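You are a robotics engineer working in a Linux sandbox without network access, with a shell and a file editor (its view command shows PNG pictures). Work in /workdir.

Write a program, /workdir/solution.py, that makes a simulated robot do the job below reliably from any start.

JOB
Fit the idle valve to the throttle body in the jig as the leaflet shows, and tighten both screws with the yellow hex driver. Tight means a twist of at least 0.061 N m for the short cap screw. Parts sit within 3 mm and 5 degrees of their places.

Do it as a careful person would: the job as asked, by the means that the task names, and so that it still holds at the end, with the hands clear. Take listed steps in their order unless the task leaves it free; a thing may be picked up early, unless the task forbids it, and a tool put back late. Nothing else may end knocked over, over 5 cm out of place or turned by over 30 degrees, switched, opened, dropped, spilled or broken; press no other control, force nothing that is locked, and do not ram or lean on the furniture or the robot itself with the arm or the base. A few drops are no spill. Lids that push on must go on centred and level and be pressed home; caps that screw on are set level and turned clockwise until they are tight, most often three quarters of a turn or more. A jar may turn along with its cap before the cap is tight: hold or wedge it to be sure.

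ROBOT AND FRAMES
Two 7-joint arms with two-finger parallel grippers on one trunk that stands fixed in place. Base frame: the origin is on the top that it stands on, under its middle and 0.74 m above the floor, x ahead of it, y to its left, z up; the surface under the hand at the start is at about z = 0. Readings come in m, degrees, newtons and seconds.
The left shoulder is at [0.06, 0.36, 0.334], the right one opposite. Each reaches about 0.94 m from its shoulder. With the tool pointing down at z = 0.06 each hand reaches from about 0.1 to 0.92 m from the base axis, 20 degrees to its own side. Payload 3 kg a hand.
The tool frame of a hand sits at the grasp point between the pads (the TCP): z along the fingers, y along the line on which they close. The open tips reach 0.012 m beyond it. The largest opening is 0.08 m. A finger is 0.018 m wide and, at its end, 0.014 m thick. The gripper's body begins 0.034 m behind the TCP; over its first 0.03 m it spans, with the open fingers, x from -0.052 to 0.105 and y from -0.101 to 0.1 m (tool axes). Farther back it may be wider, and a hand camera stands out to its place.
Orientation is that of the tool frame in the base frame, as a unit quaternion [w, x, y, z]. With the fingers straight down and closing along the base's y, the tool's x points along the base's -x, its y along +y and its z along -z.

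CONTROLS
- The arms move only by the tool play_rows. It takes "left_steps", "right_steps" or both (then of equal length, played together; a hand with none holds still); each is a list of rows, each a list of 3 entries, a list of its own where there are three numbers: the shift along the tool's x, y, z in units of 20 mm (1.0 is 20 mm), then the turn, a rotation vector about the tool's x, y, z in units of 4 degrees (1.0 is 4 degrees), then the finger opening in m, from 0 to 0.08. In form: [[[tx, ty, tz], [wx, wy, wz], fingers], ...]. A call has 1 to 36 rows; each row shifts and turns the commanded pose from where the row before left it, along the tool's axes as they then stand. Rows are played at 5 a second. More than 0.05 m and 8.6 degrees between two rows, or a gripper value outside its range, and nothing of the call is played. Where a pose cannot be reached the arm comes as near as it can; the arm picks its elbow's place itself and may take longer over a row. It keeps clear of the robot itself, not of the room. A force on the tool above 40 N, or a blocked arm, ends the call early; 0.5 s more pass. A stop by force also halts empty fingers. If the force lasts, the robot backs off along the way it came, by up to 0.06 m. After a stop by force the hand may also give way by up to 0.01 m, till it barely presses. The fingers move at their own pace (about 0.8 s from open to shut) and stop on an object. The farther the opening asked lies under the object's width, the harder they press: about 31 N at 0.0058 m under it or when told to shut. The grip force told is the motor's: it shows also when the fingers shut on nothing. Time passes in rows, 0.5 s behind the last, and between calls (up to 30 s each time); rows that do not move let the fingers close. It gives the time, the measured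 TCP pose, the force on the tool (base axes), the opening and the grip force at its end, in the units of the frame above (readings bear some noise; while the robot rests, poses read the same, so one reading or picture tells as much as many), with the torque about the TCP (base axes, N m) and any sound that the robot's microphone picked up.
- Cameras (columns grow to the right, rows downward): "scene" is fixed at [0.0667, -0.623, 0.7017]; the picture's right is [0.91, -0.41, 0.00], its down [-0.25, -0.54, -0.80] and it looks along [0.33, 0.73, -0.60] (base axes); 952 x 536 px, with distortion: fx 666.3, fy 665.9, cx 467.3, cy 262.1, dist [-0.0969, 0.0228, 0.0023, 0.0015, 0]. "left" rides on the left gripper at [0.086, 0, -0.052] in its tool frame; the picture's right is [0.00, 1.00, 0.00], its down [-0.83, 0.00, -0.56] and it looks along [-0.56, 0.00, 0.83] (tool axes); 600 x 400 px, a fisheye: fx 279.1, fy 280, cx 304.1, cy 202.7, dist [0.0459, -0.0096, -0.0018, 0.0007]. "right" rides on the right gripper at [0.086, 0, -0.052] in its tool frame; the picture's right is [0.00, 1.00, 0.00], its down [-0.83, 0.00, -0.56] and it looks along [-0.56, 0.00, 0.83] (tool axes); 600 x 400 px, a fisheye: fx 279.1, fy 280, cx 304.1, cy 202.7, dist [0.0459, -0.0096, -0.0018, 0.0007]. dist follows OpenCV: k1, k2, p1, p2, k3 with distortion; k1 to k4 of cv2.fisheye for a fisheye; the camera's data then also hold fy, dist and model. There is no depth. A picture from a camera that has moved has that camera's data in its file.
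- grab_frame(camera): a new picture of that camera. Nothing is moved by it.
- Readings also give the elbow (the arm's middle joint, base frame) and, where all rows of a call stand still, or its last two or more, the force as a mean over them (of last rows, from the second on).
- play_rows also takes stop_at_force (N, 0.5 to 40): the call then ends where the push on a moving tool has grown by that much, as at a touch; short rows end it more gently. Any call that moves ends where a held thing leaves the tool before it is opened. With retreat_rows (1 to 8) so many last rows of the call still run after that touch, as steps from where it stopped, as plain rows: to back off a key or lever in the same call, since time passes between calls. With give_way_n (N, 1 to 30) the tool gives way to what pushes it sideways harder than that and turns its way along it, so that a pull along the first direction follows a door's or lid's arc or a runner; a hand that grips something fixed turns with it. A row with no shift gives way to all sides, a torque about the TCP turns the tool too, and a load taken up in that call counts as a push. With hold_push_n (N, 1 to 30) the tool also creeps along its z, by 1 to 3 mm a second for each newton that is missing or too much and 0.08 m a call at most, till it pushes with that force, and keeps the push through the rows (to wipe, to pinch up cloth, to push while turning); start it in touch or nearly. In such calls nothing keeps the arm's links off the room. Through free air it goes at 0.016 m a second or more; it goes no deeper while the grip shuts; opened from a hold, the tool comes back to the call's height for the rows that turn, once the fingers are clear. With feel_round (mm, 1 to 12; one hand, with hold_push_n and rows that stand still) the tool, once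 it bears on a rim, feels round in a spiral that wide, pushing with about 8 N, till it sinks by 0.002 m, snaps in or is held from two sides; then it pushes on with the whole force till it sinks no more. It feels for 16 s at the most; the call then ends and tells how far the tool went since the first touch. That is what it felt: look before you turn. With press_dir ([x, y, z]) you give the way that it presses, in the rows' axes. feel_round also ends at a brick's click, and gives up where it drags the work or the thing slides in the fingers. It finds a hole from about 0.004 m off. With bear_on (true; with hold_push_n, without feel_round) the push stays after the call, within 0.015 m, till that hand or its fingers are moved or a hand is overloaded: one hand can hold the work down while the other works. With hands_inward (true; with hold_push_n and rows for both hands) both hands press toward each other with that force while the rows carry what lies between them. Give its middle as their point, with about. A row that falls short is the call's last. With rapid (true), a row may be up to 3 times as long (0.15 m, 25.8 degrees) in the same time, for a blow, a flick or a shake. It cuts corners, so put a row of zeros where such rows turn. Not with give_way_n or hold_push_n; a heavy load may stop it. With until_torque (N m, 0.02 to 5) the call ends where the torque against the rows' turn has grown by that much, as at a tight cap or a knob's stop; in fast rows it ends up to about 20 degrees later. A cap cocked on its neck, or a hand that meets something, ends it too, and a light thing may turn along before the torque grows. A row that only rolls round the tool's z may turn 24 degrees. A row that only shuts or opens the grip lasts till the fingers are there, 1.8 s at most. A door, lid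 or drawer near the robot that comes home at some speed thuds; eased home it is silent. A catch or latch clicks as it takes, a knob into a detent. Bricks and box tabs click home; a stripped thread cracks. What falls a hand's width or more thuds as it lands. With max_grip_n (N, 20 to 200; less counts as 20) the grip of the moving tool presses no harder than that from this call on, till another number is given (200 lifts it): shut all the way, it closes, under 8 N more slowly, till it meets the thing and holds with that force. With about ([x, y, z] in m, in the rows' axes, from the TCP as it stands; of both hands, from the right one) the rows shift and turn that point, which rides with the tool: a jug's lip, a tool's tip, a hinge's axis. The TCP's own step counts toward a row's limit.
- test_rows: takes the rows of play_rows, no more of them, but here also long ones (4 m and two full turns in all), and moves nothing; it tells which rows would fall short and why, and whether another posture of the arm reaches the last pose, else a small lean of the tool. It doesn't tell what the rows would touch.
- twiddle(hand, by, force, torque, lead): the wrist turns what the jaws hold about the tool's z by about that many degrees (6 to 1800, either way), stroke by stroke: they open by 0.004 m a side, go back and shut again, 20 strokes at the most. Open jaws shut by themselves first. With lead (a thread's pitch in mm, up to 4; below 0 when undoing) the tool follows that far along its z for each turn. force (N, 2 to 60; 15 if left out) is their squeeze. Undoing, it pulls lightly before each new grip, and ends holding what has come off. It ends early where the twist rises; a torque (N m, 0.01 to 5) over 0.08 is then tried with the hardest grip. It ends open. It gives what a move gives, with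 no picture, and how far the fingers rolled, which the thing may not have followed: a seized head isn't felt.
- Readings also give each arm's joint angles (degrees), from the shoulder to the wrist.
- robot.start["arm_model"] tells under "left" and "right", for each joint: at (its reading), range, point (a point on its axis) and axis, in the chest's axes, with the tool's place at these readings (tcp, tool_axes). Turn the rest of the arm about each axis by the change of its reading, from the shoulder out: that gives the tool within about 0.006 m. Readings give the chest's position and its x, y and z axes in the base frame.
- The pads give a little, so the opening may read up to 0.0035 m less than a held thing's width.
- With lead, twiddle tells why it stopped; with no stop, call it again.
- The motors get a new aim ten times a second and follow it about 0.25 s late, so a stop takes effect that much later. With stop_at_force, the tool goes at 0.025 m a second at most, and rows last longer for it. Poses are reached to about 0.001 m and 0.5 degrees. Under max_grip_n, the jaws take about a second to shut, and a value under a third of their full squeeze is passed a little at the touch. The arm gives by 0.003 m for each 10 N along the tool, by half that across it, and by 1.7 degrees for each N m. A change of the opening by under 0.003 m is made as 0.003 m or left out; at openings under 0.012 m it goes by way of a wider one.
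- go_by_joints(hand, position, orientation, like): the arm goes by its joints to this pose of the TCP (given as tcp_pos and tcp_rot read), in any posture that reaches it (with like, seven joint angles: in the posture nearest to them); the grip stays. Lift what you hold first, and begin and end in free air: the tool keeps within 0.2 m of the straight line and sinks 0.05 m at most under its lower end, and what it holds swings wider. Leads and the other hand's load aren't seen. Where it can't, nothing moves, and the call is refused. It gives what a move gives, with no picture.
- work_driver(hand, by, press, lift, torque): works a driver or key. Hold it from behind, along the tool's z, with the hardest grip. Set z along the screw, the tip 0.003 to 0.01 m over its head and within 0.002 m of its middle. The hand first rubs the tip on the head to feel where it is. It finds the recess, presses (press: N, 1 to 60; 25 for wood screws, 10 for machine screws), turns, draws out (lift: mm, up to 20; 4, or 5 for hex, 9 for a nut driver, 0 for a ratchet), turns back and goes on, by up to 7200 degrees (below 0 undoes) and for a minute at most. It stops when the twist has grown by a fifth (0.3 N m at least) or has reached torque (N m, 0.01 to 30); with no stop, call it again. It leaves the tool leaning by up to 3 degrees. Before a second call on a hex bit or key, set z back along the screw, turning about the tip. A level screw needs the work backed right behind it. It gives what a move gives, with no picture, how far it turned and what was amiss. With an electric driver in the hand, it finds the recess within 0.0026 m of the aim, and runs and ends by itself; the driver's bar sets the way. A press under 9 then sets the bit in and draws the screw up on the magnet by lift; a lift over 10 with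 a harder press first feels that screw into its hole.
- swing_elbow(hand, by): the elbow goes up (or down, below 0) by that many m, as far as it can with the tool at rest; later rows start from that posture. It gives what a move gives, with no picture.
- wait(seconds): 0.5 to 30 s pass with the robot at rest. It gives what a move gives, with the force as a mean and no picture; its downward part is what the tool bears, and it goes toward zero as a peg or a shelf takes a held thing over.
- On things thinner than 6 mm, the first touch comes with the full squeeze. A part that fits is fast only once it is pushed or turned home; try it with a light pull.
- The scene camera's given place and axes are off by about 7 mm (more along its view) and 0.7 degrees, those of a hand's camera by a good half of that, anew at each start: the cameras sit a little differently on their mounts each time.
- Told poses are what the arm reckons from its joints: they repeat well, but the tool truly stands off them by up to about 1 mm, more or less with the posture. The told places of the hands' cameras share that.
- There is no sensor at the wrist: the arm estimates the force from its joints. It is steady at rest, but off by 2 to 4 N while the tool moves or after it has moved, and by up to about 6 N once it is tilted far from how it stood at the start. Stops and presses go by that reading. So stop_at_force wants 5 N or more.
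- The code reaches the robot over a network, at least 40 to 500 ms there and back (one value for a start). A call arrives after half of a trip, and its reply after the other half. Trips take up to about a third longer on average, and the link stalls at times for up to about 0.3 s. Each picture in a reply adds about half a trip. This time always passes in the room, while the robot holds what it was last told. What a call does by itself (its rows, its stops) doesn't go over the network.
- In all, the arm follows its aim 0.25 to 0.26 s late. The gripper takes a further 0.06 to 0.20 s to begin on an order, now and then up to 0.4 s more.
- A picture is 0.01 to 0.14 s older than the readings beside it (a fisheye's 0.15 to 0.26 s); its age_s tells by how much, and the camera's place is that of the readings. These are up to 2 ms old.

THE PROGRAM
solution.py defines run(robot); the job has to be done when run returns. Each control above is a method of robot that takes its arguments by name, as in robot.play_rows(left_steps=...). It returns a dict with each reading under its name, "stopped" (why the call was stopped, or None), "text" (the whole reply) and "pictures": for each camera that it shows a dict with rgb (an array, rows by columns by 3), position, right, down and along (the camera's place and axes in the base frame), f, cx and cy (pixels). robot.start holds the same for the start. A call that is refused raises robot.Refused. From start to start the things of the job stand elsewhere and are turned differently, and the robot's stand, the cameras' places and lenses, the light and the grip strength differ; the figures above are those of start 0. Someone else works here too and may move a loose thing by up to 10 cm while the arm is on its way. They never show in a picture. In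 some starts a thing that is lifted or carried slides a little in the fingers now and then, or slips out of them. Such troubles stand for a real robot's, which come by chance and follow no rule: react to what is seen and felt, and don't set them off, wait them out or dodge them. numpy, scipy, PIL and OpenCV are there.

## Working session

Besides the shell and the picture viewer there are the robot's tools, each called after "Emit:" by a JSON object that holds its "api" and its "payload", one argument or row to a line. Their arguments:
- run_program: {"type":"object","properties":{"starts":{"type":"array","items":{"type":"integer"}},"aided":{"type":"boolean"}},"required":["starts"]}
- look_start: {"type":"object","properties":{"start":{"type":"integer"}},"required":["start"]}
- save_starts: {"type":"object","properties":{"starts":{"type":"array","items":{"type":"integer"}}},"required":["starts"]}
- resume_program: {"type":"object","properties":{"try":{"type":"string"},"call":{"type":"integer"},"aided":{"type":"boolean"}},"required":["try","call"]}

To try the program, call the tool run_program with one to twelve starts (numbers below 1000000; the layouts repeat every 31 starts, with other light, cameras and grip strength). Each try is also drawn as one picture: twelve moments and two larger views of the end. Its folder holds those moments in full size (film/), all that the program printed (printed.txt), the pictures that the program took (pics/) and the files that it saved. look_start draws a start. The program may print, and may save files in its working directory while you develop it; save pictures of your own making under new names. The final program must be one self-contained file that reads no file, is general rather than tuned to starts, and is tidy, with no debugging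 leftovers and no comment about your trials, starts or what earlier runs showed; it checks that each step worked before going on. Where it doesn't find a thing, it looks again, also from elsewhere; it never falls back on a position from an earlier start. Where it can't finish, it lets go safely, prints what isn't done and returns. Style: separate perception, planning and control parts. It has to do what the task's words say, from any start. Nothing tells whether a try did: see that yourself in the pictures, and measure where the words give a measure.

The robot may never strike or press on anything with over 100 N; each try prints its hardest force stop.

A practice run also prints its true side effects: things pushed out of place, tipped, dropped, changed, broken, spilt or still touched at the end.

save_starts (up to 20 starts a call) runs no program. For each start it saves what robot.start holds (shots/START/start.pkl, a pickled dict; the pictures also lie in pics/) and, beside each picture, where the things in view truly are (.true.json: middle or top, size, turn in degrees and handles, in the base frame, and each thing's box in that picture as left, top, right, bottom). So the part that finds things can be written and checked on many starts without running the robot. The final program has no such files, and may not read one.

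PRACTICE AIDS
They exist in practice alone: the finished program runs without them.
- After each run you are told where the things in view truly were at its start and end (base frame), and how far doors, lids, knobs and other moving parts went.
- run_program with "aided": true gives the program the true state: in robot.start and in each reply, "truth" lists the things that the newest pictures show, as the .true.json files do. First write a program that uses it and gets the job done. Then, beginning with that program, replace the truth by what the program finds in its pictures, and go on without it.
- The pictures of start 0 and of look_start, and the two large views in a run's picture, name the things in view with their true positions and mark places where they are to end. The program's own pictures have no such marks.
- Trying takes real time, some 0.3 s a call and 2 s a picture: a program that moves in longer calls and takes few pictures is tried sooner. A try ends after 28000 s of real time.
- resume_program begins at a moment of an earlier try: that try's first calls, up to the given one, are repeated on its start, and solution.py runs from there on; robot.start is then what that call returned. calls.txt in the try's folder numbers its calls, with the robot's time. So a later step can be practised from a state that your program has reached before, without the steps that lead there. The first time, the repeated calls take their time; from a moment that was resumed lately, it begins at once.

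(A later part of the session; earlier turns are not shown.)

```bash
cd /workdir && cat src/f_job.py
```

```text
# ======================================================================================
# The job: finding the parts
# ======================================================================================

def around(point, radius):
    """A point and four more round it: what a picture of something there has to show."""
    return point + np.array([0 * X, X, -X, Y, -Y]) * radius


def bearing(point, toward):
    return np.degrees(np.arctan2(*(toward - point)[1::-1]))


class Scout:
    """Takes the hands' cameras to where they see things, and enters in the scene what they show."""

    COUNTS = ((PLATE, 1), (MOTOR, 1), (SLIDE, 1), (SCREW, 2))
    CONVINCING = {"slide": 0.33, "motor": 0.25, "plate": 0.3, "screw": 0.19, "driver": 0.25}
    SEATED = 0.27

    def __init__(self, crew):
        self.crew, self.scene, self.planner = crew, crew.scene, crew.planner
        self.mounts = {side: np.eye(4) for side in SIDES}
        self.gains = {}
        self.surveys = 0
        self.mirages = []       # leads that a close look or a grip did not bear out
        self.backdrop = None    # what the watching camera saw before the held part came into its view

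    def snap(self, arm):
        screens = [fingers(round(arm.gap, 3)).at(arm.pose), *self.crew.trunk,
                   *self.planner.bulk(replace(self.crew.other(arm.side).hand, load=None))]
        picture = self.crew.link.picture(arm.side)
        if arm.side not in self.gains:
            self.gains[arm.side] = white_balance(picture["rgb"])
        return View(picture, arm.side, self.mounts[arm.side], self.gains[arm.side], screens)

    def look(self, points, distance, slant, bearings=(), arms=None):
        """A list with one view of the points, or with none if no arm gets a sight of them."""
        target, choices = points.mean(0), []
        screens = [thing for thing in self.scene.solid if thing.name == "jig" or thing.distance(points, 1).min() > MM]
        for arm in arms or self.crew.nearest(target):
            if all(choice.cost > 5 for choice in choices):
                choices += filter(None, [self.planner.viewpoint(
                    arm.hand, points, *eyes_round(target, distance, slant, bearings),
                    self.crew.obstacles(arm.side, alone=True), screens + self.crew.trunk)])
        for choice in sorted(choices, key=lambda choice: choice.cost):
            with contextlib.suppress(Setback):
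                self.crew.go_alone(choice)
                return [self.snap(self.crew.arms[choice.side])]
        return []

    def look_twice(self, points, distance=0.14, slant=35):
        views = self.look(points, distance, slant) or self.look(points, distance, slant)
        if not views:
            raise Setback("no camera gets a sight of it")
        first = bearing(points.mean(0), views[0].eye)
        return views + self.look(points, distance, slant, (first - 95, first + 95))

    def _overview(self):
        """Views of the whole table from above, each time from other places."""
        views, stray = [], 0.04 * min(self.surveys, 1) * heading(130 * self.surveys)
        self.surveys += 1
        for arm, ys in zip(self.crew.arms.values(), ((0.25, 0.12, 0.0), (-0.42, -0.3, -0.18))):
            for y, rolls in zip(ys, ((0, 180), (90, -90), (0, 180))):
                eye = np.array([0.27, y, 0.41]) + stray
                poses = np.array([looking(eye, eye * [1, 1, 0] + 0.03 * X, roll) for roll in rolls])
                things = self.crew.obstacles(arm.side, alone=True)
                costs = np.where(self.planner.hand_room(poses, arm.gap, things, fine=False) > 5 * MM, 0, np.inf)
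                choice = self.planner.choose(arm.hand, poses[:, None], costs, things)
                if choice:
                    self.crew.go_alone(choice)
                    views.append(self.snap(arm))
        return views

    def _round_the_jig(self):
        top = around(apply(self.scene.bench, 0.107 * Z), 0.022)
        return [view for arm, way in zip(self.crew.arms.values(), (1, -1))
                for distance, slant, toward in ((0.14, 25, 180), (0.14, 40, 90), (0.22, 45, -120), (0.14, 30, 0))
                for view in self.look(top, distance, slant, [toward * way], [arm])]

    def _low_sweep(self, everywhere):
        """Closer views of the jig's base, or of the whole table too."""
        spots = [(apply(self.scene.bench, 0.075 * heading(way) + 0.02 * Z), [way]) for way in range(0, 360, 90)]
        if everywhere:
            spots += [(spot, []) for spot in grid((0.17, 0.42), self.scene.bench[1, 3] + np.arange(-0.5, 0.6, 0.2), [0.005])
                      if min(thing.distance(spot[None], 1)[0] for thing in self.scene.solid) > 0]
        return [view for spot, ways in spots for view in self.look(around(spot, 0.01), 0.2, 20, ways)]

    def _calibrate(self, views, spans):
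        for side, change in calibrate(views, self.scene.fixtures, self.scene.others, spans).items():
            self.mounts[side] = self.mounts[side] @ change

    def find_fixtures(self):
        """Find the jig, the holders and the leaflet, and learn how the cameras sit on their mounts."""
        scene = self.scene
        scene.fixtures, scene.others, scene.unknown = [], [], [UNSEEN]
        self.mounts, self.gains = {side: np.eye(4) for side in SIDES}, {}
        views = self._overview()
        (score, bench), (other_score, leaflet) = (match_footprint(views, [JIG, HOLDERS], [0]),
                                                  match_footprint(views, [LEAFLET], range(-44, 45, 2)))
        if score < 0.5 or other_score < 0.3:
            raise Setback("the jig or the leaflet was not seen")
        leaflet = LEAFLET.at(leaflet)
        scene.fixtures, scene.others = [JIG.at(bench), HOLDERS.at(bench)], [leaflet]
        self._calibrate(views, (10, 8, 6, 4, 3))
        scene.others.append(DRIVER.at(scene.bench @ STAND))
        scene.unknown = [UNSEEN_PARTS]
        views += self._round_the_jig()
        self._calibrate(views, (16, 14, 12, 10, 8, 6, 5, 4, 3))
        for side in SIDES:
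            if agreement([view for view in views if view.side == side], scene.fixtures[0], scene.others) < 0.4:
                raise Setback(f"the {side} camera's pictures do not fit the jig")
        adjust(views, [leaflet], scene.fixtures, [Slack([leaflet], (20, 20, 0), (0, 0, 4))], (8, 5, 3, 2))
        scene.others = [leaflet, DRIVER.at(scene.bench @ STAND)]
        self._take_stock(views)
        scene.unknown = []

    def _trust(self, model, spots):
        """From 0 to 1, how little each spot has proved a mirage of this kind of part."""
        mirages = np.array([thing.middle for thing in self.mirages if thing.name == model.name]).reshape(-1, 3)
        return 0.4 ** (np.linalg.norm((np.atleast_2d(spots)[:, None] - mirages)[..., :2], axis=2) < 0.014).sum(1)

    def _leads(self, model, count, views):
        """What looks most like a part of this kind, each with its merit, the likeliest first."""
        scene, leads = self.scene, []
        spots, strengths = suspects(model, views, scene.fixtures, scene.solid, scene.bench[:2, 3], TABLE_REACH)
        trusts = self._trust(model, spots)
        for k in np.argsort(-strengths * trusts)[:4 * count + 3]:
            score, part = examine(model, spots[k], views, scene.fixtures, scene.solid)
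            leads.append(((score + 0.15 * strengths[k]) * trusts[k], score * trusts[k], part))
        kept = []
        for _, score, part in sorted(leads, key=lambda lead: -lead[0]):
            if all(np.linalg.norm(part.middle - thing.middle) > 8 * MM for thing in scene.loose + [lead for _, lead in kept]):
                kept.append((score, part))
        return kept

    def _take_stock(self, views):
        """Enter as loose what looks most like the parts that are not yet in their seats. Gives all leads."""
        scene, leads = self.scene, []
        scene.loose = []
        for view in views:
            view.mark_steel(scene.fixtures + scene.others)
        for model, count in ((DRIVER, 1), *self.COUNTS):
            count -= sum(thing.name == model.name for thing in scene.others + scene.fitted)
            if count > 0:
                found = self._leads(model, count, views)
                scene.loose += [part for score, part in found[:count] if score > 0.4 * self.CONVINCING[model.name]]
                leads += [part for _, part in found]
        return leads

    def find(self, model):
        """A part of this kind that lies about, as seen from close by."""
        leads = [thing for thing in self.scene.loose if self._trust(model, thing.middle) > 0.2]
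        for search in range(6):
            if search:
                print(f"Looking for the {model.name} again.")
                leads = self._take_stock(self._overview() + self._low_sweep(everywhere=search > 2))
            for lead in [thing for thing in leads if thing.name == model.name][:3]:
                part = self._inspect(model, lead)
                if part:
                    return part
                self.mirages.append(lead)
        raise Impasse(f"the {model.name} was not found")

    def _look_closely(self, part, target, slant):
        """Two views of a place at which there may be a part, which the hands keep clear of meanwhile."""
        self.scene.forget(part)
        self.scene.loose.append(part)
        try:
            return self.look_twice(around(target, 3 * MM), 0.2 if part.name == "driver" else 0.14, slant)
        finally:
            self.scene.forget(part)

    def _inspect(self, model, lead):
        scene = self.scene
        try:
            views = self._look_closely(lead, lead.middle, 35)
        except Setback:
            return None
        screens = [thing for thing in scene.solid if thing.name != model.name or thing in scene.fitted]
        for view in views:
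            view.mark_steel(scene.fixtures + scene.others)
        score, part = identify(model, lead.middle, views, scene.fixtures, screens)
        if score < self.CONVINCING[model.name]:
            return None
        scene.forget(part)
        scene.loose.insert(0, part)
        if model is SLIDE:
            part.pose = self._hole_up(part, views, screens)
        return part

    def _hole_up(self, slide, views, screens):
        """The slide's pose with its z toward the end that has the hole."""
        toward = bearing(0 * Z, slide.pose[:3, 2])
        for way in (toward, toward + 180, toward + 90):
            if abs(hole_seen(slide, views, screens)) < 0.12:
                slant = 60 if abs(slide.pose[2, 2]) < 0.5 else 15
                views = views + self.look(around(slide.middle, 4 * MM), 0.14, slant, [way])
        vote = hole_seen(slide, views, screens)
        if not vote:
            raise Setback("neither end of the slide was seen")
        return slide.pose if vote > 0 else slide.pose @ shift(SLIDE.bounds[1][2] * Z) @ turn(X, 180)

    def last_look(self, arm, part):
        """How far a part lies from where it was thought to be, seen by the hand that is about to take it."""
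        views, screens = [self.snap(arm)], [thing for thing in self.scene.solid if thing is not part]
        views[0].mark_steel(self.scene.fixtures)
        if views[0].sees(part.shell(3 * MM), screens).mean() < 0.5:
            return 0 * Z
        steps = np.arange(-3, 3.1, 0.5) * MM
        seen = best_match([part], views, screens, grid(steps, steps, [0]))[0]
        adjust(views, [seen], screens, [Slack([seen], 1.5, 1)], (3, 2))
        if likeness(seen, views, screens)[0] < 0.6 * self.CONVINCING[part.name]:
            self.scene.forget(part)
            raise Setback(f"the {part.name} is no longer there")
        return (seen.middle - part.middle) * [1, 1, 0]

    def at_seat(self, model, seat):
        """The part as it is in its seat or stuck just over it, or None."""
        scene, part = self.scene, model.at(seat.pose)
        if model is SLIDE:
            views = self.look_twice(around(seat.axis(seat.mouth + MM), 4 * MM), slant=15)
            register(views, scene.fixtures, scene.fitted, scene.others)
            return part if slide_in_bore(part, views) else None
        views = self._look_closely(part, seat.axis(seat.mouth + 8 * MM), 45)
        part, score = find_seated(part, seat.mouth - seat.pose[2, 3], views, scene.fixtures, scene.fitted, scene.others)
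        return part if score > self.SEATED else None

    def post_watcher(self, arm, target, poses):
        """Bring the other camera to where it sees the target across the line of sight of the arm's own."""
        watcher, there = self.crew.other(arm.side), arm.holding(shift(target) @ frame(arm.held.pose[:3, :3]))
        eyes, costs = eyes_round(target, 0.14, 66)
        sights = unit(eyes - target)
        costs += 4 * (sights @ unit(apply(there, CAMERA[:3, 3]) - target)) ** 2 + 1.5 * (1 - np.abs(sights @ there[:3, 1]))
        choice = self.planner.viewpoint(watcher.hand, around(target, 4 * MM), eyes, costs,
                                        self.crew.obstacles(watcher.side) + self.planner.sweep(arm.hand, poses),
                                        self.scene.solid + self.planner.sweep(arm.hand, [there]))
        self.backdrop = None
        if choice:
            with contextlib.suppress(Setback):
                self.crew.travel(choice)
                self.crew.link.call("wait", seconds=0.5)
                self.backdrop = self.snap(watcher)

    def gauge(self, arm, doubt=1.2):
        """Measure the held part against the fixtures, and enter how it sits in the hand."""
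        scene = self.scene
        views = [self.snap(arm)]
        if self.backdrop:
            views.append(self.snap(self.crew.other(arm.side)))
            views[1].subtract(self.backdrop)
        held, score = find_held(arm.held, arm.pose, views, scene.fixtures, scene.fitted, scene.others, doubt)
        if score > 0.2:
            arm.load = held.at(inverse(arm.pose) @ held.pose)


# ======================================================================================
# The job: fitting the parts
# ======================================================================================

ATTEMPTS = 20
HOVER = 0.012           # how far over its seat's mouth a held part is measured


def ring(radius, count=6, first=0):
    """Level shifts round a circle."""
    return [radius * MM * heading(first + 360 * k / count) for k in range(count)]


class Fitter:
    """Takes parts from where they lie to their seats."""

    def __init__(self, crew, scout):
        self.crew, self.scout, self.scene, self.planner = crew, scout, crew.scene, crew.planner
        self.picked = None      # the tool's pose at the last pick
        self.stand = None       # the driver's seat

    def install(self, model, seats, tried=None):
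        """Get a part of this kind into one of the seats. It may already be in the one that was tried."""
        for _ in range(ATTEMPTS):
            try:
                part = tried and self.scout.at_seat(model, tried)
                if part and tried.holds(part):
< truncated lines 284-343 >
...         knee = backed(end, plan.way, KNEE)
            if arm.aim[2, 3] < knee[2, 3] - 3 * MM:
                arm.move(knee, pace=8 * MM)
            arm.rise_to(above[2, 3])
        if arm.gap < plan.widths[0] - MM:
            raise Setback("it has shifted in the fingers")
        return arm

    def _grasp(self, arm, part, plan, end):
        arm.move(backed(end, plan.way, KNEE - 5 * MM))
        if arm.feel(backed(end, plan.way, 0.012), force=8, pace=4 * MM) > 5 * MM or arm.feel(end, force=8, pace=2 * MM) > 1.8 * MM:
            raise Setback("the fingers met something on their way down")
        arm.grip(0)
        if arm.gap < 2 * MM:
            self.scout.mirages.append(part)
        if not plan.widths[0] < arm.gap < plan.widths[1]:
            raise Setback(f"the fingers closed to {arm.gap / MM:.1f} mm")
        self.picked, arm.load = end, part.at(plan.grip)
        self.scene.forget(part)
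        arm.move(backed(end, plan.way, 0.015), pace=5 * MM)

    def choose_seat(self, arm, seats):
        placing = self.planner.placing(arm.hand, arm.load.pose, arm.gap + MM, seats, self._obstacles(arm, None))
        if not placing:
            raise Setback("the hand does not get to the seat")
        return placing

    def place(self, arm, seat, way):
        self.crew.go_alone(way)
        try:
            if seat.guided:
                self.scout.post_watcher(arm, seat.axis(seat.mouth + HOVER), way.poses)
                self._insert(arm, seat)
            elif arm.feel(raised(way.poses[1], 0.015), pace=5 * MM) < 2 * MM:
                arm.feel(way.poses[1])
            if not seat.guided:
                self.scene.loose.insert(0, arm.load.at(way.poses[1] @ arm.load.pose))
            on_edge = arm.load.name == "plate" and arm.gap < 8 * MM
            arm.load = None
            arm.grip(min(max(arm.gap + MM + RELEASE, 0.014), WIDE_OPEN))
            if on_edge:
                arm.feel(arm.aim @ shift(0.014 * Y), pace=2 * MM)      # to tip it over
            arm.move(raised(arm.aim, 0.015), pace=4 * MM)
        finally:
            arm.rise_to(way.poses[0][2, 3])

    def _insert(self, arm, seat):
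        """Line the held part up by sight and lower it by touch; where it catches, lift it and try just beside."""
        def holding_at(point):
            return arm.holding(frame(seat.pose[:3, :3], point))

        hover = seat.mouth + HOVER
        for doubt, nudges in ((1.2, ring(0, 2)), (1.0, ring(0, 1) + ring(1.1)), (1.0, ring(0, 1) + ring(2.2, 10))):
            arm.feel(holding_at(seat.axis(hover)), force=8, pace=4 * MM)
            self.scout.gauge(arm, doubt)
            release = seat.release(arm.load.pose)[2, 3]
            if self.planner.hand_room([holding_at(seat.axis(release + MM))], arm.gap, self.scene.solid)[0] < 0:
                raise Setback("it has shifted too far in the fingers")
            arm.move(holding_at(seat.axis(arm.held.pose[2, 3])), pace=2 * MM)
            caught, pressing = seat.mouth + MM, 2 * MM if release < seat.pose[2, 3] + 0.1 * MM else 0
            for nudge in nudges:
                arm.feel(holding_at(seat.axis(caught) + 2 * MM * Z + nudge), force=8, pace=3 * MM)
                arm.feel(raised(arm.aim, release - pressing - arm.held.pose[2, 3]))
                caught = arm.held.pose[2, 3]
                if caught < release + 1.8 * MM:
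                    return
                arm.move(raised(arm.aim, 2 * MM))
            arm.rise_to(arm.aim[2, 3] + hover - arm.held.pose[2, 3])
        raise Setback("it did not go in")

    def _way_back(self, arm):
        """Where a held thing can be put down: the driver in its stand, a part on the table as it was taken."""
        taken = arm.load.at(self.picked @ arm.load.pose)
        if taken.name != "driver":
            return spare_seats(taken, self.planner.chains[arm.side].shoulder, self.scene.bench,
                               self._obstacles(arm, None), self.picked)
        if taken.pose[2, 2] < 0.9:
            return [self.stand]
        return [replace(self.stand, pose=aligned(Z, self.stand.pose[:3, 3], taken.pose[:3, 0]), spins=range(1))]

    def recover(self):
        """Put down what is held, and take both hands out of the way."""
        for arm, _ in itertools.product(self.crew.arms.values(), range(3)):
            if arm.load:
                try:
                    self.crew.park(self.crew.other(arm.side).side)
                    self.place(arm, *self.choose_seat(arm, self._way_back(arm)))
                except Setback as setback:
                    print(f"Setback in putting it down: {setback}")
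        self.crew.park_both()
        if any(arm.load for arm in self.crew.arms.values()):
            raise Impasse("what is held could not be put down")


# ======================================================================================
# The job: tightening the screws
# ======================================================================================

class Tightener:
    """Turns a screw with the held driver, stroke by stroke, until it is tight.

    The tool points straight down. Its yaw counts clockwise from where the wrist is wound right back.
    """

    STROKE = 240            # degrees: four flats of the hexagon, so that the key fits again after it
    PLAY = 4                # degrees between the key and the recess
    RECESS = 3 * MM
    STOP_TORQUE, PROOF_TORQUE = 0.3, 0.18

    def __init__(self, fitter, arm, screw):
        self.fitter, self.scout, self.arm, self.screw = fitter, fitter.scout, arm, screw
        self.head = self.seat_on(screw).pose[:3, 3]     # the middle of its top
        self.bias = 0 * X       # by how much the arm's reckoning is off at this place
        self.wound = None       # the tool's axes at no yaw
        self.nudge, self.yaw = 0 * X, 0     # with which the key last went in

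    @staticmethod
    def seat_on(screw):
        top = apply(screw.pose, SCREW.bounds[1][2] * Z)
        return Seat(shift(top), top[2])

    @property
    def depth(self):
        """How far the key's tip is below the top of the head."""
        return self.head[2] - self.arm.held.pose[2, 3]

    def _over_head(self, height, yaw, nudge=0 * X):
        place = self.head + height * Z + nudge - self.bias
        return frame(self.wound, place) @ turn(Z, yaw) @ shift(-self.arm.load.pose[:3, 3])

    def _lifted(self, height):
        """The aim, raised so that the key's tip is at least that far over the head."""
        tip = (self.arm.aim @ self.arm.load.pose)[2, 3]
        return raised(self.arm.aim, max(0, self.head[2] + height - tip))

    def _offset_load(self, vector):
        self.arm.load = self.arm.load.at(inverse(self.arm.pose) @ shift(vector) @ self.arm.held.pose)

    def _gauge(self, doubt=1.2):
        self._offset_load(self.bias)
        self.scout.gauge(self.arm, doubt)
        self._offset_load(-self.bias)
        if angle(self.arm.load.pose[:3, 2], -Z) > 3.5:
            raise Setback("the driver has swung in the fingers")

    def _line_up(self):
        """Wind the wrist back, and measure the key's tip at two opposite yaws."""
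        arm, chain = self.arm, self.fitter.planner.chains[self.arm.side]
        clockwise = np.sign(chain.axes[6] @ chain.tool[:3, 2])
        slack = np.degrees(np.abs(arm.hand.posture[6] - (chain.low if clockwise > 0 else chain.high)[6]))
        self.wound = (aligned(-Z, 0 * Z, arm.aim[:3, 0]) @ turn(Z, -slack))[:3, :3]
        arm.roll(180 - slack)
        turns = [self._over_head(height, yaw) for height in (0.045, -0.01) for yaw in range(0, 360, 45)]
        self.scout.post_watcher(arm, self.head + HOVER * Z, turns)
        arm.feel(self._over_head(HOVER, 180), force=8, pace=4 * MM)
        self._gauge()
        tip = arm.load.pose[:3, 3]
        arm.roll(-180)
        self._gauge()
        self.bias = arm.pose[:3, :3] @ (arm.load.pose[:3, 3] - tip) / 2 * [1, 1, 0]
        self._offset_load(-self.bias)

    def _feel_head(self):
        """Find the head's height by a touch on its rim."""
        outward = 2.6 * MM * unit((self.head - self.fitter.scene.bench[:3, 3]) * [1, 1, 0])
        self.arm.move(self._lifted(4 * MM), self._over_head(4 * MM, self.yaw, outward), pace=3 * MM)
        if self.arm.feel(raised(self.arm.aim, -11 * MM), force=5) < MM:
            raise Setback("the key did not meet the head")
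        self.head[2] -= self.depth

    def _enter(self):
        """Dab the key on the head, a little turned or shifted each time, until it sinks into the recess."""
        for count, nudge in enumerate([self.nudge] + ring(0, 1) + ring(0.9) + ring(0, 1) + ring(1.8, 10)):
            if count in (1, 8):
                self.arm.move(self._lifted(HOVER), pace=4 * MM)
                self._gauge(doubt=1.0)
                self._feel_head()
            for turned in (0, 0, 10, -10, 20, -20, 30)[count > 0:]:
                yaw = (self.yaw + turned + 5 * (count % 2)) % 60
                above = self._over_head(3 * MM, yaw, nudge)
                self.arm.move(self._lifted(3 * MM), above, raised(above, -5.3 * MM), pace=2 * MM)
                if self.depth > 1.2 * MM:
                    self.nudge, self.yaw = 0.7 * nudge, yaw
                    return
        raise Setback("the key found no recess")

    def _proves_tight(self, idle):
        """Turn on by a few degrees, and tell whether the screw stands the torque."""
        for _ in range(6):
            self.arm.roll(3)
            if self.arm.twisting - idle >= self.PROOF_TORQUE:
                self.arm.roll(-4)
                return True
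        return False

    def _stroke(self):
        """Turn the screw by one stroke, and wind back. Tells whether it has come tight instead."""
        arm = self.arm
        idle = arm.twisting
        stopped = arm.roll(self.STROKE + self.PLAY, hold_push_n=5, until_torque=self.STOP_TORQUE)
        if self.depth > self.RECESS + 2.5 * MM:
            raise Setback("the key went down beside the head")
        self.head[2] -= self.depth - self.RECESS * (self.depth > 0.6 * self.RECESS)
        if stopped and self._proves_tight(idle):
            return True
        across, along = arm.aim[:3, 0] @ self.wound[:, 1::-1]
        yaw = (np.degrees(np.arctan2(across, along)) + 10) % 360 - 10
        self.yaw = (yaw - self.PLAY) % 60
        arm.move(self._lifted(4 * MM) @ turn(Z, -3), pace=3 * MM)
        arm.roll(self.yaw - yaw + 3)
        return False

    def tighten(self):
        _, way = self.fitter.choose_seat(self.arm, [self.seat_on(self.screw)])
        self.fitter.crew.go_alone(way)
        try:
            self._line_up()
            self._feel_head()
            for _ in range(24):
                self._enter()
                if self._stroke():
                    break
            else:
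                raise Setback("the screw turns without coming tight")
            if self.head[2] > PLATE_TOP + 7 * MM:
                raise Setback("the screw has stuck with its head above the plate")
        finally:
            self.screw.pose = raised(self.screw.pose, self.head[2] - self.seat_on(self.screw).mouth)
            self.arm.rise_to(way.poses[0][2, 3])


# ======================================================================================
# The job: its steps
# ======================================================================================

class Job:
    STEPS = ["finding the jig", "fitting the slide", "fitting the motor", "fitting the plate", "putting in the screws",
             "tightening the screws", "putting the driver back"]

    def __init__(self, robot):
        self.scene = Scene()
        self.crew = Crew(Link(robot), self.scene)
        self.scout = Scout(self.crew)
        self.fitter = Fitter(self.crew, self.scout)

    def _seat(self, height, mouth, **more):
        return Seat(raised(self.scene.bench, height * MM), mouth * MM, **more)

    def find_jig(self):
        for _ in range(4):
            try:
                self.crew.park_both()
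                self.scout.find_fixtures()
                self.fitter.stand = Seat(self.scene.bench @ STAND, STAND_TOP, spins=range(0, 360, 60))
                return
            except Setback as setback:
                print(f"Setback with the jig: {setback}")
        raise Impasse("the jig was not found")

    def fit_slide(self):
        slide = self.fitter.install(SLIDE, [self._seat(70, BOSS_TOP, brim=BOSS_TOP * MM)])
        self.scene.fitted.append(slide)

    def fit_motor(self):
        self.scene.fitted.append(self.fitter.install(MOTOR, [self._seat(BOSS_TOP - 14.2, BOSS_TOP)]))

    def fit_plate(self):
        seat = self._seat(POST_TOP, BOSS_TOP + 45.6, spins=range(90, 360, 180))
        self.scene.fitted.append(self.fitter.install(PLATE, [seat]))

    def put_in_screws(self):
        seats = [Seat(self.scene.bench @ shift(np.array([0, y, 97.5]) * MM), PLATE_TOP, PLATE_TOP, entry=self.scene.fitted[-1])
                 for y in (-POST_Y, POST_Y)]
        while seats:
            screw = self.fitter.install(SCREW, seats)
            self.scene.fitted.append(screw)
            seats = [seat for seat in seats if not seat.holds(screw)]

    def _stow_driver(self):
        """The driver as it is seen in its stand. If it is elsewhere, it is put there."""
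        driver = self.fitter.install(DRIVER, [self.fitter.stand], tried=self.fitter.stand)
        self.scene.others.append(driver)
        return driver

    def _take_driver(self, screw):
        driver = self._stow_driver()
        plan = self.fitter.plan(driver, [WORKING_GRIP], [Tightener.seat_on(screw)])
        if not plan:
            raise Setback("no hand gets at the driver")
        return self.fitter.pick(driver, plan)

    def tighten_screws(self):
        screws = [part for part in self.scene.fitted if part.name == "screw"]
        for _ in range(ATTEMPTS):
            try:
                arm = next((arm for arm in self.crew.arms.values() if arm.load), None) or self._take_driver(screws[0])
                while screws:
                    Tightener(self.fitter, arm, screws[0]).tighten()
                    screws.pop(0)
                return
            except Setback as setback:
                print(f"Setback with the driver: {setback}")
                self.fitter.recover()
        raise Impasse("a screw could not be tightened")

    def put_driver_back(self):
        self.fitter.recover()
        self._stow_driver()

    def run(self):
        actions = [self.find_jig, self.fit_slide, self.fit_motor, self.fit_plate, self.put_in_screws,
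                   self.tighten_screws, self.put_driver_back]
        for count, action in enumerate(actions):
            try:
                action()
            except Impasse as impasse:
                print(f"Giving up: {impasse}. Not done: {', '.join(self.STEPS[count:])}.")
                break
            print(f"Done: {self.STEPS[count]}.")
        self.crew.park_both()


def run(robot):
    Job(robot).run()
```

```bash
cd /workdir && sed -n 272,348p src/f_job.py
```

```text
    def __init__(self, crew, scout):
        self.crew, self.scout, self.scene, self.planner = crew, scout, crew.scene, crew.planner
        self.picked = None      # the tool's pose at the last pick
        self.stand = None       # the driver's seat

    def install(self, model, seats, tried=None):
        """Get a part of this kind into one of the seats. It may already be in the one that was tried."""
        for _ in range(ATTEMPTS):
            try:
                part = tried and self.scout.at_seat(model, tried)
                if part and tried.holds(part):
                    return tried.home(part)
                if part:
                    print(f"The {model.name} is not home in its seat.")
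                    self.scene.loose.insert(0, part)
                tried, part = None, part or self.scout.find(model)
                plan = self.plan(part, NECKS[model.name], seats) or self._plan_to_free(part)
                arm = self.pick(part, plan)
                seat, way = self.choose_seat(arm, plan.seats)
                tried = seat if seat.guided else None
                self.place(arm, seat, way)
            except Setback as setback:
                print(f"Setback with the {model.name}: {setback}")
                self.recover()
        raise Impasse(f"the {model.name} could not be put in its seat")

    def _obstacles(self, arm, part):
        return [thing for thing in self.crew.obstacles(arm.side, alone=True) if thing is not part]

    def plan(self, part, necks, seats):
        line = apply(part.pose, np.outer(np.linspace(0, part.bounds[1][2], 5), Z))
        floors = set(floor_under(line, self.scene.fixtures))
        if part.corners[:, 2].min() > max(floors) + 2 * MM:
            floors.add(part.corners[:, 2].min())
        plans = [self.planner.transfer(arm.hand, part, necks, floors, seats, self._obstacles(arm, part))
                 for arm in self.crew.arms.values()]
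        return min(filter(None, plans), key=lambda plan: plan.cost, default=None)

    def _plan_to_free(self, part):
        """A plan that lays a part on the open table, because it cannot be fitted from the way it rests."""
        arms, plan = self.crew.nearest(part.middle), None
        things = self._obstacles(arms[0], part)
        if part.pose[2, 2] < -0.9:
            lying = spare_seats(part.at(part.pose @ turn(Y, 90)), self.planner.chains[arms[0].side].shoulder,
                                self.scene.bench, things, spins=range(0, 360, 180))
            plan = self.plan(part, [replace(neck, leans=OVERTURNING) for neck in NECKS[part.name]], lying)
        if not plan:
            picks = self.planner.rough_picks(part, floor_under(part.middle[None], self.scene.fixtures)[0], things)
            plans = [self.planner.rescue(arm.hand, part, picks, self.scene.bench, self._obstacles(arm, part)) for arm in arms]
            plan = min(filter(None, plans), key=lambda plan: plan.cost, default=None)
        if not plan:
            self.scene.forget(part)
            raise Setback("no hand gets at it")
        print(f"Moving the {part.name} to the open table first.")
        return plan

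    def pick(self, part, plan):
        arm, (above, end) = self.crew.arms[plan.pick.side], plan.pick.poses
        arm.grip(plan.opening)
        self.crew.go_alone(plan.pick)
        try:
            arm.feel(backed(end, plan.way, KNEE), force=10, pace=5 * MM)
            end = shift(0.7 * self.scout.last_look(arm, part)) @ end
            self._grasp(arm, part, plan, end)
        except Setback:
            self.planner.chains[arm.side].distrust(plan.pick.posture)
            arm.load = None
            arm.grip(plan.opening)
            raise
        finally:
            knee = backed(end, plan.way, KNEE)
            if arm.aim[2, 3] < knee[2, 3] - 3 * MM:
                arm.move(knee, pace=8 * MM)
            arm.rise_to(above[2, 3])
        if arm.gap < plan.widths[0] - MM:
            raise Setback("it has shifted in the fingers")
```

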